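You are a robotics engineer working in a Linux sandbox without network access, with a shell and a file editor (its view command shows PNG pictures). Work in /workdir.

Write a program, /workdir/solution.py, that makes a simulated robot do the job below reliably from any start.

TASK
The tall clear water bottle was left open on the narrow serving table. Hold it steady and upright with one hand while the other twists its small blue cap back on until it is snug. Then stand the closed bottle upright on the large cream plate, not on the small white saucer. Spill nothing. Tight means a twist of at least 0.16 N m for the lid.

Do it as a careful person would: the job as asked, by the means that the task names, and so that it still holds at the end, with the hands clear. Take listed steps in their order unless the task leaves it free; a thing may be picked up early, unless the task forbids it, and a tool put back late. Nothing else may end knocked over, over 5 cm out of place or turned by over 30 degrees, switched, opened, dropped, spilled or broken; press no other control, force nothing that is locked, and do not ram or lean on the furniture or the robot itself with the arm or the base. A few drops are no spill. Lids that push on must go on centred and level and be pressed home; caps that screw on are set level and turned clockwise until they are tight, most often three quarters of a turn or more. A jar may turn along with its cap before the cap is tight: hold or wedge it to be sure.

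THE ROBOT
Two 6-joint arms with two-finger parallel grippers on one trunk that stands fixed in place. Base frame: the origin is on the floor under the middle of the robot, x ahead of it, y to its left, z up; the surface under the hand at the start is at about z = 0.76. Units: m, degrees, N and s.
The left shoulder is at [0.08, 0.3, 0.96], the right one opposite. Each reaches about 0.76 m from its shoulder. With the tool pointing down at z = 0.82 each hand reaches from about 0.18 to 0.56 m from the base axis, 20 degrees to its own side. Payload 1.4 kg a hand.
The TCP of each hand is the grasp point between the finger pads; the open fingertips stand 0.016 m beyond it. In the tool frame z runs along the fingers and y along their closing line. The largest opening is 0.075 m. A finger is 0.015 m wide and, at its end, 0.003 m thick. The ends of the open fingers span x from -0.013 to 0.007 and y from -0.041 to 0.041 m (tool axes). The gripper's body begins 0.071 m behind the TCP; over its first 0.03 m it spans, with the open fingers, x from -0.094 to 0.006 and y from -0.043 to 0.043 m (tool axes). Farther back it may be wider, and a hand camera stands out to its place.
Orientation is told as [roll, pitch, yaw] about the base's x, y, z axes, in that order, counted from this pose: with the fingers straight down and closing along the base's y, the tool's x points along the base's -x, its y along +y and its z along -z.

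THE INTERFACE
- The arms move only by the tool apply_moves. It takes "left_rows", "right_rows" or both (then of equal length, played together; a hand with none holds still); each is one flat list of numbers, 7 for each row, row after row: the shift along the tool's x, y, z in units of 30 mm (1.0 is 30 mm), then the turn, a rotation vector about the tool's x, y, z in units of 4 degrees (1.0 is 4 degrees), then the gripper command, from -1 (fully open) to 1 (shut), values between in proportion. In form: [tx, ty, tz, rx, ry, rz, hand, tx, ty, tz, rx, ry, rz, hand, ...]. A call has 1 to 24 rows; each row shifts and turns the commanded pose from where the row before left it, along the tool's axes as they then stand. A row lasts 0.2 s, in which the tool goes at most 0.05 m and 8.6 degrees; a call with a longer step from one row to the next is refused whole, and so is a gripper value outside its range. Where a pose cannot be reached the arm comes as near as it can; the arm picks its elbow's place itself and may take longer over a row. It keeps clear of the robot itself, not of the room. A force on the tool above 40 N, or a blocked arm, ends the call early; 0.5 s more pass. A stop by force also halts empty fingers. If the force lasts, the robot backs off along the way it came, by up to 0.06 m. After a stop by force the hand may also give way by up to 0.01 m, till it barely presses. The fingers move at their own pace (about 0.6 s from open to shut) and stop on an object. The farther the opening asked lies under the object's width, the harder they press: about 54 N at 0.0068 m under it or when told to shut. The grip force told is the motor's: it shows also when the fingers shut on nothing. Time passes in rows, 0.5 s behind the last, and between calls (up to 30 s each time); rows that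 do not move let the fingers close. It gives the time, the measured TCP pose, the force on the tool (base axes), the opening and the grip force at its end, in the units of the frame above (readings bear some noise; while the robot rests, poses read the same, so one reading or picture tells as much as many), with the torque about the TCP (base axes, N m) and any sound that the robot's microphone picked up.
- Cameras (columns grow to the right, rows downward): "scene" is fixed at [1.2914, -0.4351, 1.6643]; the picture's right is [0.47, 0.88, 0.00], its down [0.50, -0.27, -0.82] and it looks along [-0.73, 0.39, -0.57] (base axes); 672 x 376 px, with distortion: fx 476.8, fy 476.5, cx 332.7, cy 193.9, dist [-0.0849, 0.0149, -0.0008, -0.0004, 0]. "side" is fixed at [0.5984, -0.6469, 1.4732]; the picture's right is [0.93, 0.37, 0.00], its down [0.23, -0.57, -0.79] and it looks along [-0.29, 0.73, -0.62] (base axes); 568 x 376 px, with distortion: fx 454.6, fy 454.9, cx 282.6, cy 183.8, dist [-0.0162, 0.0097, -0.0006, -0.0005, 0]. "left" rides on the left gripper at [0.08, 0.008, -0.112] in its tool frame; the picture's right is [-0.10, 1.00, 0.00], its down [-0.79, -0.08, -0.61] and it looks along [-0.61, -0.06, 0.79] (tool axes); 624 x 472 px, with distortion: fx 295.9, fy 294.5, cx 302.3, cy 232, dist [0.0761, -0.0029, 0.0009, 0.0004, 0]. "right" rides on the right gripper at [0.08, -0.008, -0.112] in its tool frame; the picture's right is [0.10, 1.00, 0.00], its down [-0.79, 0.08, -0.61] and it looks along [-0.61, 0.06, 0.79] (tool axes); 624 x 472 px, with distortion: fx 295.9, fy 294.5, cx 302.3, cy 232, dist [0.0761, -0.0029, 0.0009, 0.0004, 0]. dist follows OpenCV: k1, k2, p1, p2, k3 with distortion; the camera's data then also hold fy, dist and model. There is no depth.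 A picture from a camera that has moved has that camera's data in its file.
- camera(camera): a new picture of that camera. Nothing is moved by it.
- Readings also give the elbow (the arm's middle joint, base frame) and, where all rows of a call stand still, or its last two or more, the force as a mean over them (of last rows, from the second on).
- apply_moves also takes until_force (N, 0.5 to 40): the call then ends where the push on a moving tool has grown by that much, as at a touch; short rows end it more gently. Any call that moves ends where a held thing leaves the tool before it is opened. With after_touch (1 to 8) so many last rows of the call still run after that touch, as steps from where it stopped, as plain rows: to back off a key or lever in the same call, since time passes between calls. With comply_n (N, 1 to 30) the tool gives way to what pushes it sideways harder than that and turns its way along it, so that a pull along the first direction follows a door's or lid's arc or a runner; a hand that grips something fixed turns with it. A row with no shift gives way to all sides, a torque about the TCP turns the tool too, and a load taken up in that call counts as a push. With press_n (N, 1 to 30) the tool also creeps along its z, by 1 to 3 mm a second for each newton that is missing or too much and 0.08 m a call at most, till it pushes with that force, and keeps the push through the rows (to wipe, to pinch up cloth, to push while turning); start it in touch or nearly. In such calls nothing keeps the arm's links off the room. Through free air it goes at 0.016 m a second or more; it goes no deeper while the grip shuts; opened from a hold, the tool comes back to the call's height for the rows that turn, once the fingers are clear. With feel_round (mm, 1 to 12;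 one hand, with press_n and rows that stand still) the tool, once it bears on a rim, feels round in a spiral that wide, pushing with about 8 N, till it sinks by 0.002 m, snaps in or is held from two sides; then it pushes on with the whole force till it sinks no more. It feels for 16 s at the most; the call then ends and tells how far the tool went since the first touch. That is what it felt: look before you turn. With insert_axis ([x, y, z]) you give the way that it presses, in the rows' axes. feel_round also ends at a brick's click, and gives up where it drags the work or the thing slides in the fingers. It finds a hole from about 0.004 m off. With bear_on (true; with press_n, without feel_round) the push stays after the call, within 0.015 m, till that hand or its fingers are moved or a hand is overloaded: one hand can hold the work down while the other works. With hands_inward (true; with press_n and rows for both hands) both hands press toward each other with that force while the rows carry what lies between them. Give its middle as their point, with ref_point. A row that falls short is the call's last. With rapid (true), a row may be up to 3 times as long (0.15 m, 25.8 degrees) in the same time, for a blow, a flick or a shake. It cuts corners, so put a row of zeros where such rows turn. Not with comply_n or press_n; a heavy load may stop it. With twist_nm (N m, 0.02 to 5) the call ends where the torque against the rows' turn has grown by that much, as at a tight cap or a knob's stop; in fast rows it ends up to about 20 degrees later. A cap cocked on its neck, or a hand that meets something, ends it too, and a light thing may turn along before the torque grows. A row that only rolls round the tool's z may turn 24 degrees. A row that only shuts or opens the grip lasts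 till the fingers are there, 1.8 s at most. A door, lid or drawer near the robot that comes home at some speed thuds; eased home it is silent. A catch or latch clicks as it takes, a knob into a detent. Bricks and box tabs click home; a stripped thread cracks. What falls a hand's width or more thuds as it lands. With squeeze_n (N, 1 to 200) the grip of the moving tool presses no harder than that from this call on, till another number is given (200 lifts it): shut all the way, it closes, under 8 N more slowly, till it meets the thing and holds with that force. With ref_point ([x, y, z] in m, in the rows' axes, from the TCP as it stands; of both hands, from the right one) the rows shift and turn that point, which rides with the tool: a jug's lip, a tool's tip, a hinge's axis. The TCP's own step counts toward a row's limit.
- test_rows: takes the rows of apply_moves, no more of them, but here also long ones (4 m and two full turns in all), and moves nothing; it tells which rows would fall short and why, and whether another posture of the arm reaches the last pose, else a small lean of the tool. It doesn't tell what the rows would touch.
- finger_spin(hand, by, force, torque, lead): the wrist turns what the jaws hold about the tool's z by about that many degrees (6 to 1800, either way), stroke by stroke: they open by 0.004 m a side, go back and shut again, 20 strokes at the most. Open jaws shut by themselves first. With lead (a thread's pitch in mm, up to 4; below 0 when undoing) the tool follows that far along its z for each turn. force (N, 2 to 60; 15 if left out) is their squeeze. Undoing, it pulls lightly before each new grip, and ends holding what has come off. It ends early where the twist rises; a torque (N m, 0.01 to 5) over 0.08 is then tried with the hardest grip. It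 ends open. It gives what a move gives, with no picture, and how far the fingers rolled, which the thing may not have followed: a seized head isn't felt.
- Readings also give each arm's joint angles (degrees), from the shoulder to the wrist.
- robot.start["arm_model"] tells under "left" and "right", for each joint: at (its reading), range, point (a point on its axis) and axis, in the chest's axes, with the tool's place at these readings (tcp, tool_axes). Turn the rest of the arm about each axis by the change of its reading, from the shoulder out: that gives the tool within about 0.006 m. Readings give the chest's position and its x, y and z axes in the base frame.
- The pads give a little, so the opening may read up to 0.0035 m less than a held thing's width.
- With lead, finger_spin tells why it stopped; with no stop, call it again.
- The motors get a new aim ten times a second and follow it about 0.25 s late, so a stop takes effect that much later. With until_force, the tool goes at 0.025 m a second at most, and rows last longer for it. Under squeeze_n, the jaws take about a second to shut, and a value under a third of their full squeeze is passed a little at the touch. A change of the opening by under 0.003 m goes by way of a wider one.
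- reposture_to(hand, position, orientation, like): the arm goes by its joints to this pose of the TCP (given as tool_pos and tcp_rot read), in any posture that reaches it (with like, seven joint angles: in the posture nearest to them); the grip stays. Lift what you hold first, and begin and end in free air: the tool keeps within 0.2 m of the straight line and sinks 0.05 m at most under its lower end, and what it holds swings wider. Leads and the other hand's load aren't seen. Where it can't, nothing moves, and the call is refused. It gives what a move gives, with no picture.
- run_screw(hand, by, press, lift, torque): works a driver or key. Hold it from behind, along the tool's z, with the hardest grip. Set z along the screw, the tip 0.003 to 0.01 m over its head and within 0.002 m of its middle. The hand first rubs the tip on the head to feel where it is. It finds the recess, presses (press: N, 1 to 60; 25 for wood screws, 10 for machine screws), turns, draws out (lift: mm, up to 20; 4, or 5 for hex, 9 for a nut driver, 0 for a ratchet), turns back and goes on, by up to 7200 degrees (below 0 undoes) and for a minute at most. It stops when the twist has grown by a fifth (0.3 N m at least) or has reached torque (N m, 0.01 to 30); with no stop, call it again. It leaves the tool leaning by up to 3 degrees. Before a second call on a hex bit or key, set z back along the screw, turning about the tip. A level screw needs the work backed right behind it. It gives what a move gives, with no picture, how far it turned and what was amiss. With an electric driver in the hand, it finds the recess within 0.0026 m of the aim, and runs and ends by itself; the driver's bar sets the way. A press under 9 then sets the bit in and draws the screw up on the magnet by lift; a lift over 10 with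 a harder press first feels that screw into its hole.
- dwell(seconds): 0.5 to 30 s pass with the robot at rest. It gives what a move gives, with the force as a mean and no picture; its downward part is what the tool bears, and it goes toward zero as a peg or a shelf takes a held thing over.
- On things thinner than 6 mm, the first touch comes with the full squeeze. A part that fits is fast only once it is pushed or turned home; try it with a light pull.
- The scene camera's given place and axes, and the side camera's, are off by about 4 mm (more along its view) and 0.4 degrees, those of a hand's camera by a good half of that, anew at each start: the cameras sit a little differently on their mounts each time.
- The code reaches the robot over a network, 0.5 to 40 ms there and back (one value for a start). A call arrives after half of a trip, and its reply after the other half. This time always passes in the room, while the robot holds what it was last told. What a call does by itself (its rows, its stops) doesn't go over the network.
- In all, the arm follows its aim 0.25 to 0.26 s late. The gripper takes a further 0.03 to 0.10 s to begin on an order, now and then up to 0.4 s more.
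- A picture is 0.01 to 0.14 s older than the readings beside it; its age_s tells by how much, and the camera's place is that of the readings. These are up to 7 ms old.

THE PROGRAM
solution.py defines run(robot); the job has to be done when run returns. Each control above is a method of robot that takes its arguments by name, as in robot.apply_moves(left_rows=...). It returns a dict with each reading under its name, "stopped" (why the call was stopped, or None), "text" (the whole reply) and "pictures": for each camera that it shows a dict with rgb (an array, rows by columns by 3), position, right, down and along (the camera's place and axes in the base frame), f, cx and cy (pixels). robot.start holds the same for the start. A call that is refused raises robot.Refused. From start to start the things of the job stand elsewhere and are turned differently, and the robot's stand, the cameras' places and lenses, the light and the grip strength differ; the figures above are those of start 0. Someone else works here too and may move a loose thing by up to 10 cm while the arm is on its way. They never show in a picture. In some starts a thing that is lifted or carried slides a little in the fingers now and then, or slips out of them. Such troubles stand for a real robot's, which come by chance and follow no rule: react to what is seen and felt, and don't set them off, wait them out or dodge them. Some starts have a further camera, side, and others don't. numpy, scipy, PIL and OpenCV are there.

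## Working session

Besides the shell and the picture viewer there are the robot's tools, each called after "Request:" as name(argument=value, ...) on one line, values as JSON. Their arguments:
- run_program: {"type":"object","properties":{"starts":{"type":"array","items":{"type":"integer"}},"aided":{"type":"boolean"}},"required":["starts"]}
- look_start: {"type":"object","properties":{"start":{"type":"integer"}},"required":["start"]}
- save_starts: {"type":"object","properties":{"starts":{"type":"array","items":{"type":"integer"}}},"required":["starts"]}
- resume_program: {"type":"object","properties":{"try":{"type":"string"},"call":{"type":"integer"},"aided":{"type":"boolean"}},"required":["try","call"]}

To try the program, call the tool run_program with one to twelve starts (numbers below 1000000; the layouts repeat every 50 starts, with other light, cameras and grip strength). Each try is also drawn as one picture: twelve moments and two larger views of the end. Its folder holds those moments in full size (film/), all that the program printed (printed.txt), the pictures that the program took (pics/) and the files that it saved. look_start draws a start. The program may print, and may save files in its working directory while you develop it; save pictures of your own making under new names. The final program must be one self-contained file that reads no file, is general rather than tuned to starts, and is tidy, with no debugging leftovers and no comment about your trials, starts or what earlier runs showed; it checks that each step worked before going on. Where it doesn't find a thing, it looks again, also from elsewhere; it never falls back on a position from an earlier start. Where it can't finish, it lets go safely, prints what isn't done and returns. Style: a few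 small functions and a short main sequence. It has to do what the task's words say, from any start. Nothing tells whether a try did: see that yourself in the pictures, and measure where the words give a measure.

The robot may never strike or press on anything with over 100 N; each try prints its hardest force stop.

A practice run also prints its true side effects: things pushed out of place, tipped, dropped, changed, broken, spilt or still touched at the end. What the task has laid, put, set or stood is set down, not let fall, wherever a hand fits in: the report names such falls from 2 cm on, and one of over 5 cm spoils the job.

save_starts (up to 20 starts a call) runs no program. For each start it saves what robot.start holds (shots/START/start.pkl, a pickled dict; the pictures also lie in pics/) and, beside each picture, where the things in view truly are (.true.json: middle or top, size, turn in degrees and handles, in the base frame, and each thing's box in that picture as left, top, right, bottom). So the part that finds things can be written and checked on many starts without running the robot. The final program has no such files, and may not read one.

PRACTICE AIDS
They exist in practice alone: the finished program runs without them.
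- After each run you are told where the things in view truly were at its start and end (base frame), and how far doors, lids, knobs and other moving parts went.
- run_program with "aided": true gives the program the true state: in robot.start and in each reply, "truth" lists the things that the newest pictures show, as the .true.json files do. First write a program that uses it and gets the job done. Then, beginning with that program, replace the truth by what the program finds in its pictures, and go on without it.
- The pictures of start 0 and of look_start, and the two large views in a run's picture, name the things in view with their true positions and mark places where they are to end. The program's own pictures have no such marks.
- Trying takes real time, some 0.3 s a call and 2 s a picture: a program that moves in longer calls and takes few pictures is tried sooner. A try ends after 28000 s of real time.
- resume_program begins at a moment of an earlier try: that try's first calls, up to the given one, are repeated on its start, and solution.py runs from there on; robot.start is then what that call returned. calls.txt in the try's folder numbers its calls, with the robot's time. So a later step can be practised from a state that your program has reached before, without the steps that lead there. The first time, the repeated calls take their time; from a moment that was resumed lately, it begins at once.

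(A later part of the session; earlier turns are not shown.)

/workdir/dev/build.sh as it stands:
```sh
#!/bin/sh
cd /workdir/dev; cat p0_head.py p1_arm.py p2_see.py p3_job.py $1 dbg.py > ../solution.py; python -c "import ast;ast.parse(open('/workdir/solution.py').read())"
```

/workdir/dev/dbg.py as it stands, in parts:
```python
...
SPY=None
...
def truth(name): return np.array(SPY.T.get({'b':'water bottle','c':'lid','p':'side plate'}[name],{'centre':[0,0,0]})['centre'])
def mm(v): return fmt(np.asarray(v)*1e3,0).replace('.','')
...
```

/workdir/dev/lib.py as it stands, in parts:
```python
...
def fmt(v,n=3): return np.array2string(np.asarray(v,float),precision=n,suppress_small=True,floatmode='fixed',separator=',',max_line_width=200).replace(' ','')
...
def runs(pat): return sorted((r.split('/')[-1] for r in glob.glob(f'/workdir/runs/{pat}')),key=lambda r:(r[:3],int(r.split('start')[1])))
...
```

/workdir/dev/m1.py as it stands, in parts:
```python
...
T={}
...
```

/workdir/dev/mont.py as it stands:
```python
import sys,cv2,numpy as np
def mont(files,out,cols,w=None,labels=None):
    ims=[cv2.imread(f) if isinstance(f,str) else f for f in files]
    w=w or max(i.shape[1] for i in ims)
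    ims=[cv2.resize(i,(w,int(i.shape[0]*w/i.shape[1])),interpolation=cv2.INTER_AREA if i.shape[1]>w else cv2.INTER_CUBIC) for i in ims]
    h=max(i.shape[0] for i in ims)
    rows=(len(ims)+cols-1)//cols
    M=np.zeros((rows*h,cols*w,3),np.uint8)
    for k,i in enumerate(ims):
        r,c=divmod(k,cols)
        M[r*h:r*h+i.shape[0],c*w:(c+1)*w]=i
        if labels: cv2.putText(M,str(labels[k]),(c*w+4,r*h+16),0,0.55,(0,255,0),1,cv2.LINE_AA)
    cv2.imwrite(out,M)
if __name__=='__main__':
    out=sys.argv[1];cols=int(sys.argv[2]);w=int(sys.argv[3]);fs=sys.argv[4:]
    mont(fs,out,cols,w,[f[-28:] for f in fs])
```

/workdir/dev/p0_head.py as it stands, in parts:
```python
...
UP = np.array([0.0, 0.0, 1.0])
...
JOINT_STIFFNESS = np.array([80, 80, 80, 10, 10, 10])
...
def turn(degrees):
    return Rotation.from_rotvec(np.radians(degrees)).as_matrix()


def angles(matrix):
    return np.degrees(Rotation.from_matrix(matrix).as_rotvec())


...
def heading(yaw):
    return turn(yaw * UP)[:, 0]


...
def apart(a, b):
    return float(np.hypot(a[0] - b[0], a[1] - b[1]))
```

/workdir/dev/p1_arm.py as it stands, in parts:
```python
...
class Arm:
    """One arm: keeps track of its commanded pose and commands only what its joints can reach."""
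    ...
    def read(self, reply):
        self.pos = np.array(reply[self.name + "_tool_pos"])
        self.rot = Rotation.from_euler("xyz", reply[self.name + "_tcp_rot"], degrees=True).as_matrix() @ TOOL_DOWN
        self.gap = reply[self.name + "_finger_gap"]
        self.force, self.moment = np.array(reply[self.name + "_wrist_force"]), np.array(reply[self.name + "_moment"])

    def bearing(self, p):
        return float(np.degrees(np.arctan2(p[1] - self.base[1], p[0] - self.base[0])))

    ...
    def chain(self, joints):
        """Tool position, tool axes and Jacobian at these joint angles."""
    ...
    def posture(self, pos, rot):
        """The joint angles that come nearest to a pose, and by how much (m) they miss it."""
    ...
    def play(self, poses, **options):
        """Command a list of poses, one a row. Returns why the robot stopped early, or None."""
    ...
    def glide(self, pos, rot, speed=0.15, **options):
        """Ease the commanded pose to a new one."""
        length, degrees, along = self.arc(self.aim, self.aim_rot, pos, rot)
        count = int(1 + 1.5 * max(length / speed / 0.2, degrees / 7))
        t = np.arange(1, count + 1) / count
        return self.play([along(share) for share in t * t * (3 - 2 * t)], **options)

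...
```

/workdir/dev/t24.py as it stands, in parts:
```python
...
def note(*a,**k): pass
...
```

Request:
run_program(starts=[150,151,152,153,154,155], aided=true)

```text
start 150: the program ran to its end; ended at 196 s after 155 calls; force stops 0; side effects: none; picture: runs/031_start150/film.png
truly, at the start (base frame, m): water bottle middle [0.449, -0.039, 0.866], turned -11.0 degrees; side plate middle [0.448, 0.275, 0.77], turned -150.0 degrees; lid middle [0.48, -0.221, 0.766], turned -90.0 degrees; cloth napkin middle [0.823, -0.251, 0.768]
truly, at the end (base frame, m): water bottle middle [0.448, 0.277, 0.873], turned 56.0 degrees; side plate middle [0.448, 0.275, 0.77], turned -150.0 degrees; lid middle [0.448, 0.277, 0.976], turned 100.0 degrees
[95 p21] SEATED after 2 want [0.5,0.0] B[450,-40,867]t0 C[449,-40,973]t0y-65
[126 p27] stroke True 82.2 [np.float64(-0.07), np.float64(0.29), np.float64(0.36)] 31.4 B[449,-41,867]t0 C[449,-41,970]t0y32
[128 p27] turned 262.31
[149 p32] end 0.85 [-2.000,4.600] [0,2] B[448,277,873]t0 C[448,277,976]t0y100
[155 p34] time 196.2
Done.

start 151: the program ran to its end; ended at 61 s after 44 calls; force stops 0; side effects: water bottle is still touched; picture: runs/031_start151/film.png
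truly, at the start (base frame, m): water bottle middle [0.442, -0.275, 0.866], turned 6.0 degrees; side plate middle [0.414, 0.141, 0.77], turned 5.0 degrees; lid middle [0.438, -0.34, 0.766], turned -90.0 degrees
truly, at the end (base frame, m): water bottle middle [0.44, -0.274, 0.868], turned 6.0 degrees; side plate middle [0.414, 0.141, 0.77], turned 5.0 degrees; lid middle [0.438, -0.34, 0.766], turned -90.0 degrees; cloth napkin middle [0.823, -0.251, 0.768]
[42 p12] TEXT bear ['stopped in row 5 (left hand): the arm was blocked; the commanded pose ']
Trouble: row 1 steps farther than a row can; nothing moved
[42 p12] TROUBLE row 1 steps farther than a row can; nothing moved B[440,-274,868]t3 C[438,-340,766]t0y-90
Traceback (most recent call last):
  File "solution.py", line 857, in run
    job.next_step()()
    ~~~~~~~~~~~~~~~^^
  File "solution.py", line 769, in fetch_cap
    carry(left, spot)
    ~~~~~^^^^^^^^^^^^
  File "solution.py", line 505, in carry
    arm.bear(*along(share), BOTTLE_WEIGHT, 3 if arm.load else 5)
    ~~~~~~~~^^^^^^^^^^^^^^^^^^^^^^^^^^^^^^^^^^^^^^^^^^^^^^^^^^^^
  File "solution.py", line 157, in bear
    self.play(poses)
    ~~~~~~~~~^^^^^^^
  File "solution.py", line 124, in play
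    reply = self.robot.apply_moves(**{self.name + "_rows": [float(v) for v in rows]}, **options)
  File "solution.py", line 887, in call
    r=getattr(s.robot,name)(*a,**k); s.take(r); s.n+=1; who=s.who()
Refused: row 1 steps farther than a row can; nothing moved

During handling of the above exception, another exception occurred:

Traceback (most recent call last):
  File "solution.py", line 912, in run
    try: real_run(SPY)
         ~~~~~~~~^^^^^
  File "solution.py", line 862, in run
    job.back_off()
    ~~~~~~~~~~~~^^
  File "solution.py", line 830, in back_off
    set_down(left)
    ~~~~~~~~^^^^^^
  File "solution.py", line 518, in set_down
    arm.bear(at_height(arm.goal, level + arm.grip_height - 0.003), arm.goal_rot, 0, 7)
    ~~~~~~~~^^^^^^^^^^^^^^^^^^^^^^^^^^^^^^^^^^^^^^^^^^^^^^^^^^^^^^^^^^^^^^^^^^^^^^^^^^
  File "solution.py", line 157, in bear
    self.play(poses)
    ~~~~~~~~~^^^^^^^
  File "solution.py", line 124, in play
    reply = self.robot.apply_moves(**{self.name + "_rows": [float(v) for v in rows]}, **options)
  File "solution.py", line 887, in call
    r=getattr(s.robot,name)(*a,**k); s.take(r); s.n+=1; who=s.who()
Refused: row 1 steps farther than a row can; nothing moved

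start 152: the program ran to its end; ended at 259 s after 208 calls; force stops 0; side effects: water bottle is still touched; picture: runs/031_start152/film.png
truly, at the start (base frame, m): water bottle middle [0.504, -0.282, 0.866], turned 118.0 degrees; side plate middle [0.582, 0.335, 0.77], turned 47.0 degrees; lid middle [0.63, -0.293, 0.766], turned -90.0 degrees
truly, at the end (base frame, m): water bottle middle [0.49, -0.118, 0.872], turned 122.0 degrees; side plate middle [0.582, 0.335, 0.77], turned 47.0 degrees; lid middle [0.495, -0.124, 0.975], turned 24.0 degrees
 np.float64(0.32), np.float64(0.38)] 30.7 B[500,-128,867]t3 C[496,-126,971]t3y23
[200 p39] turned 366.87
[206 p41] TEXT bear ['stopped in row 5 (left hand): the arm was blocked; the commanded pose ']
Trouble: row 1 steps farther than a row can; nothing moved
[206 p41] TROUBLE row 1 steps farther than a row can; nothing moved B[490,-118,872]t4 C[495,-124,975]t4y24
Traceback (most recent call last):
  File "solution.py", line 857, in run
    job.next_step()()
    ~~~~~~~~~~~~~~~^^
  File "solution.py", line 814, in stand_on_plate
    carry(left, self.plate, 0.045)
    ~~~~~^^^^^^^^^^^^^^^^^^^^^^^^^
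  File "solution.py", line 505, in carry
    arm.bear(*along(share), BOTTLE_WEIGHT, 3 if arm.load else 5)
    ~~~~~~~~^^^^^^^^^^^^^^^^^^^^^^^^^^^^^^^^^^^^^^^^^^^^^^^^^^^^
  File "solution.py", line 157, in bear
    self.play(poses)
    ~~~~~~~~~^^^^^^^
  File "solution.py", line 124, in play
    reply = self.robot.apply_moves(**{self.name + "_rows": [float(v) for v in rows]}, **options)
  File "solution.py", line 887, in call
    r=getattr(s.robot,name)(*a,**k); s.take(r); s.n+=1; who=s.who()
Refused: row 1 steps farther than a row can; nothing moved

During handling of the above exception, another exception occurred:

Traceback (most recent call last):
  File "solution.py", line 912, in run
    try: real_run(SPY)
         ~~~~~~~~^^^^^
  File "solution.py", line 862, in run
    job.back_off()
    ~~~~~~~~~~~~^^
  File "solution.py", line 830, in back_off
    set_down(left)
    ~~~~~~~~^^^^^^
  File "solution.py", line 518, in set_down
    arm.bear(at_height(arm.goal, level + arm.grip_height - 0.003), arm.goal_rot, 0, 7)
    ~~~~~~~~^^^^^^^^^^^^^^^^^^^^^^^^^^^^^^^^^^^^^^^^^^^^^^^^^^^^^^^^^^^^^^^^^^^^^^^^^^
  File "solution.py", line 157, in bear
    self.play(poses)
    ~~~~~~~~~^^^^^^^
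  File "solution.py", line 124, in play
    reply = self.robot.apply_moves(**{self.name + "_rows": [float(v) for v in rows]}, **options)
  File "solution.py", line 887, in call
    r=getattr(s.robot,name)(*a,**k); s.take(r); s.n+=1; who=s.who()
Refused: row 1 steps farther than a row can; nothing moved

start 153: the program ran to its end; ended at 226 s after 174 calls; force stops 0; side effects: water bottle/cap is still touched; water bottle/cap does not stay where it was left; water bottle does not stay where it was left; picture: runs/031_start153/film.png
truly, at the start (base frame, m): water bottle middle [0.526, -0.334, 0.866], turned -32.0 degrees; side plate middle [0.442, 0.163, 0.77], turned 81.0 degrees; lid middle [0.48, -0.46, 0.766], turned -90.0 degrees
truly, at the end (base frame, m): water bottle middle [0.417, -0.173, 0.881], turned -17.0 degrees; side plate middle [0.442, 0.163, 0.77], turned 81.0 degrees; lid middle [0.426, -0.181, 0.984], turned 34.0 degrees; cloth napkin middle [0.823, -0.301, 0.768]
the held thing left the tool; the comman']
[171 p36] SLID 97 28.3 B[437,-197,867]t0 C[437,-197,970]t0y34
[172 p36] TEXT bear ['stopped in row 5 (left hand): the arm was blocked; the commanded pose ']
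Trouble: row 1 steps farther than a row can; nothing moved
[172 p36] TROUBLE row 1 steps farther than a row can; nothing moved B[417,-172,881]t7 C[426,-181,984]t7y34
Traceback (most recent call last):
  File "solution.py", line 857, in run
    job.next_step()()
    ~~~~~~~~~~~~~~~^^
  File "solution.py", line 814, in stand_on_plate
    carry(left, self.plate, 0.045)
    ~~~~~^^^^^^^^^^^^^^^^^^^^^^^^^
  File "solution.py", line 505, in carry
    arm.bear(*along(share), BOTTLE_WEIGHT, 3 if arm.load else 5)
    ~~~~~~~~^^^^^^^^^^^^^^^^^^^^^^^^^^^^^^^^^^^^^^^^^^^^^^^^^^^^
  File "solution.py", line 157, in bear
    self.play(poses)
    ~~~~~~~~~^^^^^^^
  File "solution.py", line 124, in play
    reply = self.robot.apply_moves(**{self.name + "_rows": [float(v) for v in rows]}, **options)
  File "solution.py", line 887, in call
    r=getattr(s.robot,name)(*a,**k); s.take(r); s.n+=1; who=s.who()
Refused: row 1 steps farther than a row can; nothing moved

During handling of the above exception, another exception occurred:

Traceback (most recent call last):
  File "solution.py", line 912, in run
    try: real_run(SPY)
         ~~~~~~~~^^^^^
  File "solution.py", line 862, in run
    job.back_off()
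    ~~~~~~~~~~~~^^
  File "solution.py", line 830, in back_off
    set_down(left)
    ~~~~~~~~^^^^^^
  File "solution.py", line 518, in set_down
    arm.bear(at_height(arm.goal, level + arm.grip_height - 0.003), arm.goal_rot, 0, 7)
    ~~~~~~~~^^^^^^^^^^^^^^^^^^^^^^^^^^^^^^^^^^^^^^^^^^^^^^^^^^^^^^^^^^^^^^^^^^^^^^^^^^
  File "solution.py", line 157, in bear
    self.play(poses)
    ~~~~~~~~~^^^^^^^
  File "solution.py", line 124, in play
    reply = self.robot.apply_moves(**{self.name + "_rows": [float(v) for v in rows]}, **options)
  File "solution.py", line 887, in call
    r=getattr(s.robot,name)(*a,**k); s.take(r); s.n+=1; who=s.who()
Refused: row 1 steps farther than a row can; nothing moved

start 154: the program ran to its end; ended at 251 s after 205 calls; force stops 0; side effects: none; picture: runs/031_start154/film.png
truly, at the start (base frame, m): water bottle middle [0.545, -0.158, 0.866], turned -19.0 degrees; side plate middle [0.447, 0.268, 0.77], turned -80.0 degrees; lid middle [0.53, -0.246, 0.766], turned -90.0 degrees
truly, at the end (base frame, m): water bottle middle [0.448, 0.265, 0.873], turned 47.0 degrees; side plate middle [0.447, 0.268, 0.77], turned -80.0 degrees; lid middle [0.448, 0.265, 0.976], turned 92.0 degrees
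[93 p20] SEATED after 1 want [0.5,0.0] B[487,-88,867]t0 C[487,-88,973]t0y-71
[111 p24] TEXT swing ['right hand out of reach, approached as f']
[132 p27] TEXT swing ['the left forearm leant on something, up to 7 N']
[143 p27] TEXT swing ['right hand out of reach, approached as f']
Trouble: the right hand did not get to its place
[148 p28] TROUBLE the right hand did not get to its place B[485,-90,867]t2 C[481,-91,972]t2y89
[174 p32] stroke True 63.28 [np.float64(-0.16), np.float64(0.19), np.float64(0.36)] 30.7 B[486,-89,867]t1 C[485,-90,970]t1y25
[176 p32] turned 300.25
[199 p37] end 0.83 [-0.400,1.600] [1,-3] B[448,265,873]t0 C[448,265,976]t0y92
[205 p39] time 251.2
Done.

start 155: the program ran to its end; ended at 197 s after 148 calls; force stops 0; side effects: none; picture: runs/031_start155/film.png
truly, at the start (base frame, m): water bottle middle [0.349, -0.174, 0.866], turned -25.0 degrees; side plate middle [0.471, 0.247, 0.77], turned -7.0 degrees; lid middle [0.409, -0.29, 0.766], turned -90.0 degrees
truly, at the end (base frame, m): water bottle middle [0.466, 0.245, 0.873], turned 55.0 degrees; side plate middle [0.471, 0.247, 0.77], turned -7.0 degrees; lid middle [0.466, 0.245, 0.976], turned 112.0 degrees
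[94 p21] SEATED after 2 want [0.2,0.2] B[361,-114,867]t0 C[361,-115,973]t0y-60
[117 p25] stroke True 56.46 [np.float64(-0.08), np.float64(0.18), np.float64(0.28), np.float64(0.34)] 30.9 B[360,-115,867]t1 C[360,-113,971]t2y35
[119 p25] turned 265.08
[142 p30] end 0.86 [-0.400,-0.600] [-5,-2] B[466,245,873]t0 C[466,245,976]t0y112
[148 p32] time 197.2
Done.
```

```bash
cd /workdir/runs; for s in 151 152 153 154; do echo == $s; grep -v "close\|first\|hover\|before" 031_start$s/notes.txt | sed 's/np.float64//g' | cut -c1-170; done
```

```text
== 151
[20 p6] survey [-3,-0] [-6,-3] [-3,-2]
[41 p12] grip 63.6 [434,-276,870] B[441,-275,867]t0 C[438,-340,766]t0y-90
[42 p12] TEXT bear ['stopped in row 5 (left hand): the arm was blocked; the commanded pose ']
[42 p12] carry 0 [1,2,-30] 63.6 B[440,-274,868]t3 C[438,-340,766]t0y-90
[42 p12] TROUBLE row 1 steps farther than a row can; nothing moved B[440,-274,868]t3 C[438,-340,766]t0y-90
== 152
[20 p6] survey [3,-0] [10,4] [10,2]
[41 p12] grip 61.9 [501,-282,855] B[504,-281,867]t0 C[630,-293,766]t0y-90
[42 p12] carry 0 [0,1,-7] 61.9 B[502,-280,890]t0 C[630,-293,766]t0y-90
[43 p12] carry 0.25 [-0,0,-2] 61.9 B[507,-241,896]t1 C[630,-293,766]t0y-90
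[44 p12] carry 0.33 [-1,-0,0] 61.9 B[509,-202,898]t1 C[630,-293,766]t0y-90
[45 p12] carry 0.5 [2,-1,4] 61.9 B[511,-161,901]t1 C[630,-293,766]t0y-90
[46 p12] carry 1.0 [2,-0,3] 61.9 B[506,-119,900]t1 C[630,-293,766]t0y-90
[47 p12] set down [-0,-1,3] -0 61.9 B[505,-119,867]t0 C[630,-293,766]t0y-90
[74 p18] grip 61.3 [495,-129,877] B[504,-122,867]t1 C[630,-293,766]t0y-90
[80 p20] cap 0.96 [-10,1,2] [0.800,0.300] B[504,-122,867]t1 C[630,-293,766]t0y-90
[83 p21] cap 0.96 [-9,-1,1] [-0.100,-0.800] B[504,-122,867]t1 C[630,-293,766]t0y-90
[88 p22] cap 0.96 [-9,-3,0] [-0.100,-1.300] B[504,-122,867]t1 C[630,-293,766]t0y-90
[91 p22] cap low [-0,1,1] B[505,-122,867]t1 C[630,-293,766]t0y-90
[92 p22] cap grip 30.8 B[505,-122,867]t1 C[630,-288,767]t0y-92
[99 p23] in hand 0.7 [-0.1,2.4,1.5] B[505,-122,867]t1 C[492,-131,1019]t1y-72
[99 p23] neck_open 0.73 [10.8,11.8,-0.3]
[103 p24] in hand 0.71 [0.2,2.3,1.4] B[505,-122,867]t1 C[504,-122,1010]t1y-72
[103 p24] neck_open 0.74 [-0.9,-0.2,0.5]
[106 p25] in hand 0.68 [0.1,2.4,1.4] B[505,-122,867]t0 C[502,-122,995]t1y-72
[106 p25] neck_open 0.71 [-0.0,-0.5,0.3]
[112 p26] rest 0.69 off [0.5,4.6] true [0.9,5.0] moved [-2.0,-1.1,1.8] B[505,-122,867]t0 C[504,-117,979]t2y-72
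[117 p26] SEATED after 1 want [0.5,0.0] B[505,-122,867]t0 C[505,-121,973]t1y-72
[118 p27] neck_capped 0.67 [-0.1,0.4,-0.1]
[118 p27] ranges 66 [77.000,-33.000] 17.17
[119 p27] stroke False 3.46 [(0.11)] 30.8 B[505,-121,867]t0 C[505,-121,973]t0y-75
[124 p28] neck_capped 0.76 [-5.2,-0.4,-1.6]
[127 p29] neck_capped 0.76 [-0.3,1.9,1.1]
[132 p30] neck_capped 0.78 [-0.5,-0.8,0.9]
[136 p30] TEXT swing ['right hand out of reach, approached as f']
[136 p30] stroke False 97.68 [(0.05)] 30.3 B[505,-122,867]t1 C[503,-121,972]t1y-174
[141 p31] neck_capped 0.78 [-4.7,-2.6,3.6]
[146 p32] neck_capped 0.76 [0.6,-0.1,0.2]
[151 p33] neck_capped 0.77 [0.3,0.2,0.5]
[153 p33] TEXT swing ['right hand out of reach, approached as f']
[153 p33] stroke False 102.44 [(0.05)] 30.7 B[503,-124,867]t2 C[500,-124,971]t2y100
[158 p34] neck_capped 0.78 [-4.1,-1.2,0.5]
[163 p35] neck_capped 0.77 [0.7,-0.3,1.5]
[168 p36] neck_capped 0.77 [0.0,2.3,-1.5]
[174 p36] TEXT swing ['right hand out of reach, approached as f']
[174 p36] stroke False 106.27 [(0.06)] 30.8 B[500,-128,867]t2 C[496,-125,971]t2y55
[179 p37] neck_capped 0.77 [-9.7,-7.1,1.1]
[184 p38] neck_capped 0.75 [4.2,4.4,-0.4]
[189 p39] neck_capped 0.77 [-0.2,2.8,0.5]
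[198 p39] stroke True 57.03 [(-0.17), (0.23), (0.32), (0.38)] 30.7 B[500,-128,867]t3 C[496,-126,971]t3y23
[200 p39] turned 366.87
[205 p41] plate [6,2] [-82,-463] B[500,-128,867]t3 C[496,-126,971]t3y24
[206 p41] TEXT bear ['stopped in row 5 (left hand): the arm was blocked; the commanded pose ']
[206 p41] carry 0 [-11,4,-38] 61.6 B[490,-118,872]t4 C[495,-124,975]t4y24
[206 p41] TROUBLE row 1 steps farther than a row can; nothing moved B[490,-118,872]t4 C[495,-124,975]t4y24
== 153
[20 p6] survey [-7,1] [-4,3] [-1,2]
[39 p12] grip 61.8 [537,-331,821] B[526,-334,867]t0 C[480,-460,766]t0y-90
[40 p12] carry 0 [10,-0,15] 61.8 B[528,-333,867]t2 C[480,-460,766]t0y-90
[41 p12] SLID 47 61.8 B[526,-334,867]t2 C[480,-460,766]t0y-90
[42 p12] carry 0 [1,2,-6] 61.8 B[520,-332,891]t3 C[480,-460,766]t0y-90
[43 p12] carry 0.25 [2,-1,-5] 61.8 B[509,-298,891]t3 C[480,-460,766]t0y-90
[44 p12] carry 0.33 [1,-1,-5] 61.8 B[492,-262,891]t4 C[480,-460,766]t0y-90
[45 p12] carry 0.5 [3,0,-2] 61.8 B[476,-229,894]t3 C[480,-460,766]t0y-90
[46 p12] carry 1.0 [2,-1,-3] 61.8 B[455,-201,893]t3 C[480,-460,766]t0y-90
[47 p12] set down [1,1,5] 49 61.8 B[452,-199,868]t4 C[480,-460,766]t0y-90
[73 p18] grip 63.6 [427,-204,890] B[444,-199,867]t0 C[480,-460,766]t0y-90
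[79 p20] cap 0.94 [-4,10,-7] [7.600,-3.200] B[444,-199,867]t0 C[480,-460,766]t0y-90
[82 p21] cap 0.9 [1,7,-9] [6.200,-2.700] B[444,-199,867]t0 C[480,-460,766]t0y-90
[85 p22] cap 0.89 [1,4,-9] [6.900,-1.400] B[444,-199,867]t0 C[480,-460,766]t0y-90
[90 p22] cap low [-1,-0,2] B[444,-199,867]t0 C[480,-460,766]t0y-90
[91 p22] cap grip 30.8 B[444,-199,867]t0 C[480,-460,767]t0y-90
[97 p23] in hand 0.5 [6.9,0.8,-2.8] B[444,-199,867]t0 C[432,-197,1025]t2y-60
[97 p23] neck_open 0.7 [6.8,-3.3,-7.9]
[101 p24] in hand 0.49 [6.4,0.1,-2.1] B[444,-200,867]t0 C[431,-200,1013]t2y-60
[101 p24] neck_open 0.65 [2.6,-1.3,-0.7]
[106 p25] in hand 0.45 [7.6,0.9,-4.6] B[444,-200,867]t0 C[434,-200,999]t2y-60
[106 p25] neck_open 0.68 [1.1,-0.3,1.1]
[112 p26] rest 0.52 off [-5.2,1.2] true [-7.7,2.0] moved [-5.3,-1.6,6.3] B[445,-200,867]t0 C[437,-200,980]t2y-60
[116 p27] rest 0.58 off [-0.5,-0.7] true [-2.9,0.8] moved [0.3,-0.1,0.3] B[445,-200,867]t0 C[442,-200,980]t2y-60
[121 p28] rest 0.58 off [0.3,0.4] true [-0.7,1.2] moved [-1.3,-0.3,1.3] B[445,-199,867]t0 C[444,-198,979]t2y-60
[125 p28] SEATED after 3 want [1.5,-0.2] B[445,-200,867]t0 C[444,-199,973]t1y-60
[126 p29] neck_capped 0.63 [-2.4,0.4,1.7]
[126 p29] ranges 84 [84.000,-56.000] 8.08
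[127 p29] TEXT swing ['right hand out of reach, approached as f']
[127 p29] stroke False 51.0 [(0.09)] 31.0 B[443,-201,867]t1 C[442,-202,973]t2y-111
[132 p30] neck_capped 0.74 [0.0,-4.7,3.5]
[136 p31] neck_capped 0.76 [-0.2,-1.6,-0.1]
[141 p32] neck_capped 0.75 [0.4,0.5,-1.0]
[147 p32] stroke False 139.85 [(0.14)] 31.1 B[442,-202,867]t2 C[440,-205,971]t2y109
[152 p33] neck_capped 0.72 [-0.3,3.8,1.3]
[156 p34] neck_capped 0.78 [-1.2,-1.1,0.0]
[162 p34] stroke True 80.88 [(-0.16), (0.21), (0.32), (0.31), (0.38)] 30.8 B[442,-203,867]t2 C[439,-203,971]t2y31
[164 p34] turned 271.73
[169 p36] plate [-5,-1] [0,-365] B[442,-202,867]t1 C[440,-203,971]t1y31
[170 p36] carry 0 [7,-13,53] 45.0 B[437,-197,866]t0 C[437,-197,970]t0y34
[171 p36] TEXT bear ['stopped in row 1 (left hand): the held thing left the tool; the comman']
[171 p36] SLID 97 28.3 B[437,-197,867]t0 C[437,-197,970]t0y34
[172 p36] TEXT bear ['stopped in row 5 (left hand): the arm was blocked; the commanded pose ']
[172 p36] carry 0 [-1,3,-36] 28.2 B[417,-172,881]t7 C[426,-181,984]t7y34
[172 p36] TROUBLE row 1 steps farther than a row can; nothing moved B[417,-172,881]t7 C[426,-181,984]t7y34
== 154
[20 p6] survey [-7,-3] [-7,0] [2,-1]
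[43 p12] grip 63.0 [544,-162,864] B[546,-157,867]t1 C[530,-246,766]t0y-90
[44 p12] carry 0 [-0,0,-18] 63.0 B[545,-156,878]t2 C[530,-246,766]t0y-90
[45 p12] carry 0.5 [-1,-4,-10] 63.0 B[515,-128,885]t2 C[530,-246,766]t0y-90
[46 p12] carry 1.0 [-0,-4,-8] 63.0 B[488,-92,889]t1 C[530,-246,766]t0y-90
[47 p12] set down [-4,0,1] -2 63.0 B[487,-87,867]t1 C[530,-246,766]t0y-90
[53 p14] cap 0.96 [1,-2,-9] [3.700,0.900] B[487,-87,867]t1 C[530,-246,766]t0y-90
[56 p15] cap 0.95 [5,-3,-10] [4.800,1.700] B[487,-87,867]t1 C[530,-246,766]t0y-90
[61 p16] cap 0.95 [6,-3,-10] [4.700,1.200] B[487,-87,867]t1 C[530,-246,766]t0y-90
[64 p16] cap low [1,0,1] B[487,-87,867]t1 C[530,-246,766]t0y-90
[65 p16] cap grip 31.2 B[487,-87,867]t1 C[530,-248,767]t0y-91
[71 p17] in hand 0.62 [5.5,5.0,-0.5] B[487,-87,867]t1 C[480,-82,1027]t1y-71
[71 p17] neck_open 0.76 [4.2,-6.3,-5.6]
[76 p18] in hand 0.62 [6.0,5.0,-1.3] B[487,-87,867]t1 C[479,-92,1014]t1y-71
[76 p18] neck_open 0.73 [1.2,-0.4,-1.3]
[81 p19] in hand 0.63 [4.1,4.0,0.4] B[487,-87,867]t1 C[479,-92,997]t1y-71
[81 p19] neck_open 0.74 [-0.2,-0.5,0.3]
[88 p20] rest 0.64 off [-2.8,0.6] true [-2.2,-0.0] moved [-3.8,-2.4,3.0] B[487,-87,867]t1 C[485,-88,980]t1y-71
[93 p20] SEATED after 1 want [0.5,0.0] B[487,-88,867]t0 C[487,-88,973]t0y-71
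[94 p21] neck_capped 0.63 [-0.2,-0.5,0.8]
[94 p21] ranges 66 [85.000,-35.000] 17.56
[95 p21] stroke False 10.0 [(0.16)] 31.1 B[487,-88,867]t1 C[488,-89,973]t1y-81
[100 p22] neck_capped 0.8 [-0.5,6.0,1.5]
[105 p23] neck_capped 0.78 [0.3,0.6,2.4]
[109 p24] neck_capped 0.81 [-0.1,-0.1,0.5]
[111 p24] TEXT swing ['right hand out of reach, approached as f']
[111 p24] stroke False 111.85 [(0.08)] 30.9 B[486,-89,867]t1 C[486,-92,972]t2y167
[116 p25] neck_capped 0.78 [0.7,-1.4,-0.7]
[121 p26] neck_capped 0.81 [0.6,1.4,1.0]
[126 p27] neck_capped 0.81 [-0.2,0.4,0.3]
[132 p27] TEXT swing ['the left forearm leant on something, up to 7 N']
[139 p27] stroke True 115.11 [(0.09), (0.06), (0.04), (0.05), (0.05), (0.1), (0.09), (0.07)] 30.9 B[487,-88,867]t1 C[484,-88,971]t2y75
[143 p27] TEXT swing ['right hand out of reach, approached as f']
[144 p28] neck_capped 0.57 [-12.9,-7.1,-7.8]
[148 p28] TROUBLE the right hand did not get to its place B[485,-90,867]t2 C[481,-91,972]t2y89
[152 p28] ranges 66 [81.000,-29.000] 17.56
[157 p29] neck_capped 0.79 [-10.0,-7.9,3.9]
[160 p30] neck_capped 0.83 [2.2,6.0,-3.3]
[165 p31] neck_capped 0.8 [0.5,2.7,1.1]
[170 p32] neck_capped 0.82 [-0.1,-0.6,0.4]
[174 p32] stroke True 63.28 [(-0.16), (0.19), (0.36)] 30.7 B[486,-89,867]t1 C[485,-90,970]t1y25
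[176 p32] turned 300.25
[181 p34] plate [4,-3] [39,-357] B[486,-89,867]t1 C[485,-89,970]t1y26
[182 p34] carry 0 [-4,-3,-6] 63.0 B[487,-89,903]t1 C[487,-91,1007]t1y26
[183 p34] carry 0.1 [-3,-6,-6] 63.0 B[496,-54,904]t1 C[496,-56,1008]t1y32
[184 p34] carry 0.11 [-2,-6,-5] 63.0 B[502,-15,905]t1 C[503,-17,1009]t1y38
[185 p34] carry 0.12 [-1,-6,-4] 63.0 B[507,24,907]t2 C[507,20,1010]t2y45
[186 p34] carry 0.14 [1,-8,-3] 63.0 B[508,60,909]t1 C[508,58,1013]t1y52
[187 p34] carry 0.17 [1,-8,-2] 63.0 B[506,97,911]t1 C[505,95,1014]t1y58
[188 p34] carry 0.2 [2,-6,-2] 63.0 B[501,133,912]t1 C[501,131,1015]t1y65
[189 p34] carry 0.25 [2,-7,0] 63.0 B[493,167,914]t1 C[492,164,1018]t1y72
[190 p34] carry 0.33 [3,-7,1] 63.0 B[483,199,915]t1 C[482,197,1019]t1y78
[191 p34] carry 0.5 [3,-6,3] 63.0 B[470,230,918]t1 C[469,228,1021]t1y85
[192 p34] carry 1.0 [4,-5,5] 63.0 B[455,259,920]t2 C[454,256,1023]t2y92
[194 p36] plate [2,-4] [8,-9] B[455,259,920]t2 C[454,256,1023]t2y92
[195 p36] set down [-3,-1,-2] -6 63.0 B[449,263,873]t2 C[451,260,977]t2y92
[199 p37] end 0.83 [-0.400,1.600] [1,-3] B[448,265,873]t0 C[448,265,976]t0y92
[205 p39] time 251.2
```

```bash
cd /workdir/dev; cat > t31.py <<'E'
from lib import *
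class Rb: pass
for run in runs(sys.argv[1]):
  calls,start=pickle.load(open(f'/workdir/runs/{run}/calls.pkl','rb'))
  rb=Rb();rb.start=start; A={a:Arm(rb,a) for a in('left','right')}; last=None
  for n,who,name,k,r in calls:
    if name!='apply_moves': continue
    a='left' if 'left_rows' in k else 'right'; arm=A[a]; p0=arm.pos
    for row in np.reshape(k[a+'_rows'],(-1,7)):
        arm.aim=arm.aim+arm.aim_rot@row[:3]*.03; arm.aim_rot=arm.aim_rot@turn(row[3:6]*4)
    arm.read(r)
    if who in('bear','go','hop'):
        dq=arm.posture(arm.aim,arm.aim_rot)[0]-arm.posture(arm.pos,arm.rot)[0]
        print(run,n,a[0],len(k[a+'_rows'])//7,'dt %.1f'%(r['time']-last['time']),'r %.2f'%apart(arm.pos,arm.base),'moved',fmt((arm.pos-p0)*1e3,0),'lag %.0f'%(np.linalg.norm(arm.aim-arm.pos)*1e3),'%.1f'%np.linalg.norm(angles(arm.aim_rot@arm.rot.T)),fmt(dq,1),fmt(arm.force,1),(r['stopped'] or '')[30:55])
    if r['stopped']: arm.aim,arm.aim_rot=arm.pos,arm.rot
    last=r
  
E
timeout 200 python t31.py '03[01]_*' 2>&1 | awk '$4!=3 || /blocked/' ; timeout 100 python t31.py '023_start15[23]' | head -6
```

```text
Traceback (most recent call last):
  File "/workdir/dev/t31.py", line 14, in <module>
    print(run,n,a[0],len(k[a+'_rows'])//7,'dt %.1f'%(r['time']-last['time']),'r %.2f'%apart(arm.pos,arm.base),'moved',fmt((arm.pos-p0)*1e3,0),'lag %.0f'%(np.linalg.norm(arm.aim-arm.pos)*1e3),'%.1f'%np.linalg.norm(angles(arm.aim_rot@arm.rot.T)),fmt(dq,1),fmt(arm.force,1),(r['stopped'] or '')[30:55])
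                                                               ~~~~^^^^^^^^
TypeError: 'NoneType' object is not subscriptable
023_start152 43 r 24 dt 6.1 r 0.48 moved [13.,152.,1.] lag 4 0.2 [0.1,0.8,0.2,-1.0,0.3,0.1] [-3.8,-2.2,5.2] 
023_start152 95 l 24 dt 6.0 r 0.66 moved [18.,-30.,59.] lag 64 9.3 [0.3,2.6,1.8,4.9,-0.5,0.0] [-0.7,-0.1,7.6] 
023_start152 142 l 24 dt 6.1 r 0.64 moved [6.,-15.,-0.] lag 4 0.3 [0.3,0.2,0.3,-0.3,0.4,-0.1] [-6.2,4.5,4.2] 
023_start153 46 r 24 dt 6.1 r 0.46 moved [-32.,154.,44.] lag 53 10.3 [0.2,2.1,0.9,7.1,-1.2,1.1] [-2.3,-2.8,7.0] 
023_start153 78 l 24 dt 5.7 r 0.67 moved [6.,-41.,75.] lag 80 11.4 [0.4,3.4,2.0,5.9,-0.2,0.0] [0.4,-0.7,7.0] 
023_start153 120 l 24 dt 6.0 r 0.67 moved [6.,-37.,84.] lag 90 13.3 [0.5,3.3,2.5,7.3,-0.9,0.6] [1.8,0.0,8.9] 
```

```bash
cd /workdir/dev; sed -i "s/last=None/last=start/" t31.py; timeout 200 python t31.py '030_*' 2>&1 ;  timeout 200 python t31.py '031_*' 2>&1 | awk '$4!=3 || /blocked/' 
```

```text
030_start150 3 l 5 dt 1.7 r 0.51 moved [2.,-1.,14.] lag 56 9.4 [0.1,-2.9,-1.0,-5.4,-0.1,0.0] [0.2,0.7,-7.8] 
030_start150 4 l 3 dt 1.2 r 0.52 moved [-28.,-31.,1.] lag 56 9.3 [-0.0,-2.7,-1.1,-5.5,0.2,0.2] [0.2,0.1,-6.7] 
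030_start150 5 l 3 dt 1.1 r 0.52 moved [-27.,-30.,7.] lag 49 8.6 [0.0,-1.8,-1.4,-5.3,0.4,0.1] [-0.5,3.0,-5.2] 
030_start150 8 l 8 dt 2.3 r 0.51 moved [-23.,-18.,12.] lag 58 9.6 [0.0,-2.8,-1.3,-5.5,0.2,-0.2] [0.7,-0.3,-4.6] 
030_start150 9 l 3 dt 1.2 r 0.52 moved [-26.,-32.,9.] lag 48 8.4 [-0.0,-1.9,-1.1,-5.4,0.3,-0.3] [-2.4,2.5,-3.5] 
030_start150 10 l 3 dt 1.1 r 0.52 moved [-0.,-0.,0.] lag 48 8.4 [-0.1,-1.9,-1.1,-5.5,0.2,-0.3] [-1.0,2.5,-3.5] 
030_start150 13 l 6 dt 1.8 r 0.51 moved [3.,9.,11.] lag 54 9.4 [-0.3,-2.3,-1.0,-6.1,0.2,-0.4] [-0.7,0.3,-5.8] 
030_start150 14 l 3 dt 1.2 r 0.51 moved [-25.,-27.,1.] lag 53 9.3 [-0.0,-2.1,-1.2,-6.0,0.2,0.1] [-2.4,2.6,-6.1] 
030_start150 17 l 7 dt 2.0 r 0.51 moved [-0.,10.,6.] lag 44 7.7 [-0.4,-2.4,-0.4,-4.9,-0.2,-0.4] [1.6,-2.5,-6.1] 
030_start150 18 l 3 dt 1.2 r 0.51 moved [-26.,-26.,-2.] lag 47 8.2 [-0.1,-2.1,-0.7,-5.3,0.0,0.0] [-0.2,0.7,-5.2] 
030_start150 19 l 3 dt 1.2 r 0.51 moved [-26.,-30.,6.] lag 41 7.4 [0.1,-1.3,-1.0,-5.0,0.6,-0.3] [-2.1,3.0,-3.9] 
030_start150 22 l 2 dt 0.9 r 0.51 moved [3.,8.,10.] lag 60 10.2 [-0.6,-3.0,-1.0,-6.2,-0.2,-0.6] [0.7,-1.5,-11.9] 
030_start150 23 l 2 dt 0.9 r 0.52 moved [-23.,-27.,3.] lag 56 9.8 [-0.1,-2.5,-0.9,-6.3,0.0,-0.2] [-1.5,2.8,-5.4] 
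031_start150 134 l 5 dt 2.2 r 0.51 moved [3.,-1.,42.] lag 49 8.1 [0.2,-1.9,-1.7,-4.5,-0.0,0.0] [-2.8,1.9,-5.7] 
031_start150 145 l 7 dt 2.5 r 0.39 moved [-4.,3.,-38.] lag 3 0.9 [-0.1,0.5,-0.4,0.7,-0.2,-0.2] [-2.6,0.3,5.3] 
031_start151 42 l 5 dt 2.2 r 0.68 moved [-0.,3.,2.] lag 89 11.9 [0.1,-4.1,-1.9,-5.8,-0.0,-0.1] [-0.3,1.2,-0.3] the arm was blocked; the 
031_start152 42 r 5 dt 1.7 r 0.44 moved [-1.,2.,25.] lag 44 8.0 [-0.1,-2.2,-1.4,-4.4,-0.4,0.0] [-0.1,0.2,-4.9] 
031_start152 47 r 7 dt 2.1 r 0.48 moved [-2.,-1.,-35.] lag 3 0.2 [0.2,0.8,-0.2,-0.7,0.1,-0.1] [0.4,-0.6,5.4] 
031_start152 206 l 5 dt 3.0 r 0.60 moved [-12.,4.,7.] lag 94 15.2 [-0.3,-3.4,-2.3,-9.5,0.8,0.4] [-0.1,-1.0,-2.0] the arm was blocked; the 
031_start153 40 r 5 dt 2.2 r 0.49 moved [10.,-0.,47.] lag 21 3.6 [-0.1,-0.6,-0.9,-2.1,-0.4,0.2] [0.6,-0.5,-2.1] 
031_start153 41 r 6 dt 1.8 r 0.48 moved [-4.,-1.,0.] lag 8 2.2 [0.0,-0.5,0.2,2.2,0.2,0.6] [1.0,-0.2,-0.8] 
031_start153 42 r 5 dt 1.6 r 0.48 moved [-5.,3.,26.] lag 45 7.7 [-0.2,-1.9,-1.4,-4.7,-0.4,0.5] [3.5,-1.3,-7.7] 
031_start153 47 r 7 dt 2.1 r 0.42 moved [-2.,2.,-27.] lag 5 0.5 [0.1,0.9,0.2,-0.7,0.4,-0.1] [-0.5,-1.2,4.2] 
031_start153 170 l 5 dt 2.7 r 0.64 moved [7.,-13.,98.] lag 2 1.1 [-0.1,0.1,-0.2,0.2,0.6,0.8] [0.3,0.4,-3.0] 
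031_start153 171 l 6 dt 0.9 r 0.64 moved [1.,1.,-1.] lag 15 8.9 [-0.1,-3.8,-1.7,14.5,0.4,0.8] [0.5,-0.5,0.1] the held thing left the t
031_start153 172 l 5 dt 2.1 r 0.62 moved [-8.,16.,9.] lag 92 14.4 [0.1,-3.5,-2.5,-8.4,0.2,0.2] [0.0,-0.7,-1.6] the arm was blocked; the 
031_start154 44 l 5 dt 1.6 r 0.67 moved [-1.,1.,14.] lag 75 9.9 [0.1,-3.1,-2.5,-4.3,0.2,0.0] [-3.9,4.5,-5.8] 
031_start154 47 l 7 dt 2.1 r 0.58 moved [-4.,4.,-26.] lag 4 0.6 [-0.3,0.9,-0.5,-0.9,-0.0,0.0] [-1.3,0.5,3.7] 
031_start154 182 l 5 dt 2.4 r 0.58 moved [0.,-4.,39.] lag 57 9.3 [-0.4,-1.7,-2.1,-5.4,0.4,0.6] [3.6,-3.2,-7.7] 
031_start154 195 l 7 dt 2.8 r 0.39 moved [-7.,4.,-47.] lag 3 2.2 [0.0,0.8,-0.3,-1.5,1.2,1.0] [-0.7,-1.4,3.8] 
031_start155 42 l 5 dt 1.7 r 0.56 moved [1.,-1.,24.] lag 57 8.8 [0.0,-2.6,-1.6,-4.6,-0.0,0.1] [0.2,-1.6,-5.6] 
031_start155 45 l 7 dt 2.1 r 0.52 moved [-3.,3.,-26.] lag 3 0.2 [-0.0,0.7,-0.0,-0.9,-0.0,-0.1] [-2.2,1.5,3.3] 
031_start155 125 l 5 dt 2.3 r 0.52 moved [2.,-3.,42.] lag 49 8.0 [0.1,-2.0,-1.5,-4.5,0.6,0.1] [0.2,-0.2,-7.3] 
031_start155 138 l 7 dt 2.6 r 0.41 moved [-5.,1.,-39.] lag 3 1.3 [-0.1,0.8,0.3,-2.0,0.9,-0.2] [-1.5,0.8,6.0] 
```

```bash
cd /workdir/dev; cat > x_hop.py <<'E'

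def run(robot):
    robot.start.update(robot.dwell(seconds=.5))
    L=Arm(robot,'left'); L.grip=1
    robot.camera(camera='scene')
    p0,r0=L.pos,L.rot; side=heading(L.bearing(p0)+90)
    def braced(pos,rot,load):
        J=L.chain(L.posture(pos,rot)[0])[2]; sag=J@(J[2]*load/JOINT_STIFFNESS); return pos+sag[:3],turn(np.degrees(sag[3:]))@rot
    def go(tag,way):
        stop=L.play([braced(p0+d*side+h*UP,r0,w) for d,h,w in way])
        note(tag,'STOP '+stop[:52] if stop else 'ok',mm(L.pos-p0),'lag',mm(L.aim-L.pos),'gap',L.gap*1e3,'Bz',truth('b')[2]*1e3-867,SPY.T['water bottle']['tilt'],show=True)
        if stop or L.gap<.058: raise SystemExit
    def down():
        d=(L.pos-p0)@side
        L.glide(p0+d*side-.003*UP,r0); L.glide(p0,r0)
    W=4.4;H=.045
    ramp=lambda n:[(0,H*s,W*s) for s in np.arange(1,n+1)/n]
    try:
        go('lift+side',ramp(5)+[(d,H,W) for d in (.013,.027,.04)]);down()
        go('lift+side1',ramp(5)+[(d,H,W) for d in (.005,.01)]);down()
        go('lift+dip',ramp(5)+[(0,H-.004,W)]);down()
        go('two a',ramp(6)[:3]);go('two b',ramp(6)[3:]);down()
        go('fast3',ramp(3));down()
        go('fast3+still',ramp(3)+[(0,H,W)]*2);down()
        go('lift+still',ramp(5)+[(0,H,W)]*3);down()
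        go('ramp5',ramp(5));down()
    except SystemExit: pass
E
./build.sh x_hop.py
```

```text
(no output)
```

Request:
resume_program(try="031_start151", call=41, aided=true)

```text
start 151: the program ran to its end; ended at 62 s after 3 calls; force stops 0; side effects: water bottle is still touched; picture: runs/032_start151/film.png
truly, at the start (base frame, m): water bottle middle [0.442, -0.275, 0.866], turned 6.0 degrees; side plate middle [0.414, 0.141, 0.77], turned 5.0 degrees; lid middle [0.438, -0.34, 0.766], turned -90.0 degrees
truly, at the end (base frame, m): water bottle middle [0.468, -0.25, 0.868], turned 6.0 degrees; side plate middle [0.414, 0.141, 0.77], turned 5.0 degrees; lid middle [0.438, -0.34, 0.766], turned -90.0 degrees; cloth napkin middle [0.823, -0.251, 0.768]
[3 p0] TEXT go ['stopped in row 8 (left hand): the arm was blocked; the commanded pose ']
[3 p0] lift+side STOP stopped in row 8 (left hand): the arm was blocked; t [28,27,2] lag [0,0,0] gap 63.4 Bz 1.0 5
```

Request:
resume_program(try="031_start154", call=43, aided=true)

```text
start 154: the program ran to its end; ended at 77 s after 13 calls; force stops 0; side effects: water bottle is still touched; picture: runs/033_start154/film.png
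truly, at the start (base frame, m): water bottle middle [0.545, -0.158, 0.866], turned -19.0 degrees; side plate middle [0.447, 0.268, 0.77], turned -80.0 degrees; lid middle [0.53, -0.246, 0.766], turned -90.0 degrees
truly, at the end (base frame, m): water bottle middle [0.54, -0.152, 0.868], turned -20.0 degrees; side plate middle [0.447, 0.268, 0.77], turned -80.0 degrees; lid middle [0.53, -0.246, 0.766], turned -90.0 degrees; cloth napkin middle [0.873, -0.301, 0.768]; paper tissue middle [0.915, 0.061, 0.763]
[3 p0] lift+side ok [27,27,28] lag [14,-9,72] gap 63.3 Bz 25.0 1
[6 p0] lift+side1 ok [6,3,27] lag [14,-8,74] gap 63.3 Bz 23.0 1
[9 p0] lift+dip ok [2,-1,23] lag [11,-11,73] gap 63.3 Bz 20.0 1
[12 p0] two a ok [-1,0,2] lag [8,-7,48] gap 63.3 Bz 0.0 0
[13 p0] TEXT go ['stopped in row 3 (left hand): the arm was blocked; the commanded pose ']
[13 p0] two b STOP stopped in row 3 (left hand): the arm was blocked; t [-6,6,2] lag [0,0,0] gap 63.1 Bz 1.0 4
```

```bash
cd /workdir/dev; cat > x_hop.py <<'E'

def run(robot):
    robot.start.update(robot.dwell(seconds=.5))
    L=Arm(robot,'left'); L.grip=1
    robot.camera(camera='scene')
    p0,r0=L.pos,L.rot; side=heading(L.bearing(p0)+90)
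    def braced(pos,rot,load):
        J=L.chain(L.posture(pos,rot)[0])[2]; sag=J@(J[2]*load/JOINT_STIFFNESS); return pos+sag[:3],turn(np.degrees(sag[3:]))@rot
    def go(tag,ws):
        poses=[braced(p0,r0,w) for w in ws]; lag=np.linalg.norm(poses[-1][0]-L.pos)
        t=robot.dwell(seconds=.5)['time']
        stop=L.play(poses)
        print(tag,'STOP' if stop else 'ok',mm(L.pos-p0),'lag %.0f'%(lag*1e3),'dt %.1f'%(SPY.last['time']-t-.2*len(ws)),mm(L.force/1e3))
        return stop
    for n in (2,5,12):
        for w in (-2,-3,-4,-5,-6,-7.5):
            stop=go(f'n{n} w{w}',w*np.arange(1,n+1)/n) if abs(w)/n<3.1 else None
            L.glide(p0,r0)
            if stop: break
    for w in np.arange(1,9):
        if go(f'step {w}',[-w+.5,-w]): break
    L.glide(p0,r0)
E
./build.sh x_hop.py
```

```text
(no output)
```

Request:
resume_program(try="031_start151", call=41, aided=true)

```text
start 151: the program ran to its end; ended at 152 s after 71 calls; force stops 0; side effects: water bottle is still touched; picture: runs/034_start151/film.png
truly, at the start (base frame, m): water bottle middle [0.442, -0.275, 0.866], turned 6.0 degrees; side plate middle [0.414, 0.141, 0.77], turned 5.0 degrees; lid middle [0.438, -0.34, 0.766], turned -90.0 degrees
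truly, at the end (base frame, m): water bottle middle [0.445, -0.281, 0.867], turned 6.0 degrees; side plate middle [0.414, 0.141, 0.77], turned 5.0 degrees; lid middle [0.438, -0.34, 0.766], turned -90.0 degrees; cloth napkin middle [0.823, -0.251, 0.768]
n2 w-2 ok [0,-0,-1] lag 27 dt 0.5 [-5,7,5]
n2 w-3 ok [0,-1,-2] lag 41 dt 0.5 [-3,3,6]
n2 w-4 ok [-1,-1,-3] lag 54 dt 0.6 [-4,7,8]
n2 w-5 ok [1,-4,-3] lag 68 dt 0.5 [-5,9,8]
n2 w-6 ok [2,-3,-4] lag 83 dt 0.6 [-4,8,8]
n5 w-2 ok [2,-3,-1] lag 29 dt 0.6 [-2,3,2]
n5 w-3 ok [1,-3,-2] lag 42 dt 0.6 [1,-0,3]
n5 w-4 ok [1,-3,-3] lag 55 dt 0.6 [-5,6,6]
n5 w-5 ok [1,-4,-3] lag 69 dt 0.6 [-2,4,5]
n5 w-6 ok [2,-5,-3] lag 83 dt 0.6 [-2,4,9]
n5 w-7.5 ok [3,-6,-4] lag 103 dt 0.6 [-3,6,11]
n12 w-2 ok [2,-4,-1] lag 29 dt 0.7 [1,-2,0]
n12 w-3 ok [2,-4,-2] lag 43 dt 0.6 [1,0,2]
n12 w-4 ok [2,-3,-3] lag 56 dt 0.7 [-1,2,4]
n12 w-5 ok [2,-4,-3] lag 69 dt 0.6 [-2,3,6]
n12 w-6 ok [3,-4,-3] lag 83 dt 0.8 [-4,6,6]
n12 w-7.5 ok [4,-7,-5] lag 103 dt 0.7 [-3,4,9]
step 1 ok [4,-5,-0] lag 17 dt 0.6 [3,-5,0]
step 2 ok [4,-5,-1] lag 29 dt 0.5 [1,-1,1]
step 3 ok [5,-4,-1] lag 42 dt 0.7 [0,0,0]
step 4 ok [4,-4,-2] lag 55 dt 0.6 [0,1,4]
step 5 ok [4,-4,-3] lag 68 dt 0.6 [-1,2,5]
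step 6 ok [4,-5,-4] lag 80 dt 0.6 [-4,6,8]
step 7 ok [2,-7,-4] lag 93 dt 0.6 [-5,8,9]
step 8 ok [3,-7,-5] lag 107 dt 0.5 [-7,11,11]
```

```bash
cd /workdir/dev; cat > x_hop.py <<'E'

def run(robot):
    robot.start.update(robot.dwell(seconds=.5))
    L=Arm(robot,'left'); L.grip=1
    robot.camera(camera='scene')
    p0,r0=L.pos,L.rot; side=heading(L.bearing(p0)+90)
    def braced(pos,rot,load):
        J=L.chain(L.posture(pos,rot)[0])[2]; sag=J@(J[2]*load/JOINT_STIFFNESS); return pos+sag[:3],turn(np.degrees(sag[3:]))@rot
    def go(tag,way,**o):
        t=robot.dwell(seconds=.5)['time']
        stop=L.play([braced(p0+d*side+h*UP,r0,w) for d,h,w in way],**o)
        print(tag,o,'STOP '+stop[:52] if stop else 'ok',mm(L.pos-p0),'lag',mm(L.aim-L.pos),'dt %.1f'%(SPY.last['time']-t-.2*len(way)),mm(L.force/1e3),'Bz %.0f'%(truth('b')[2]*1e3-867),SPY.T['water bottle']['tilt'])
        if stop or L.gap<.058: raise SystemExit
    def down():
        d=(L.pos-p0)@side
        L.glide(p0+d*side-.003*UP,r0); L.glide(p0,r0)
    W=4.4;H=.045
    ramp=lambda n:[(0,H*s,W*s) for s in np.arange(1,n+1)/n]
    try:
        go('ramp',ramp(5),comply_n=30)
        go('side',[(d,H,W) for d in (.013,.027,.04)],comply_n=30)
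        go('still',[(d,H,W) for d in (.04,.04,.04)])
        go('side',[(d,H,W) for d in (.053,.067,.08)])
        down()
        go('ramp',ramp(5),twist_nm=5);down()
        go('ramp',ramp(5),rapid=True);down()
        go('ramp',ramp(5));down()
    except SystemExit: pass
E
./build.sh x_hop.py
```

```text
(no output)
```

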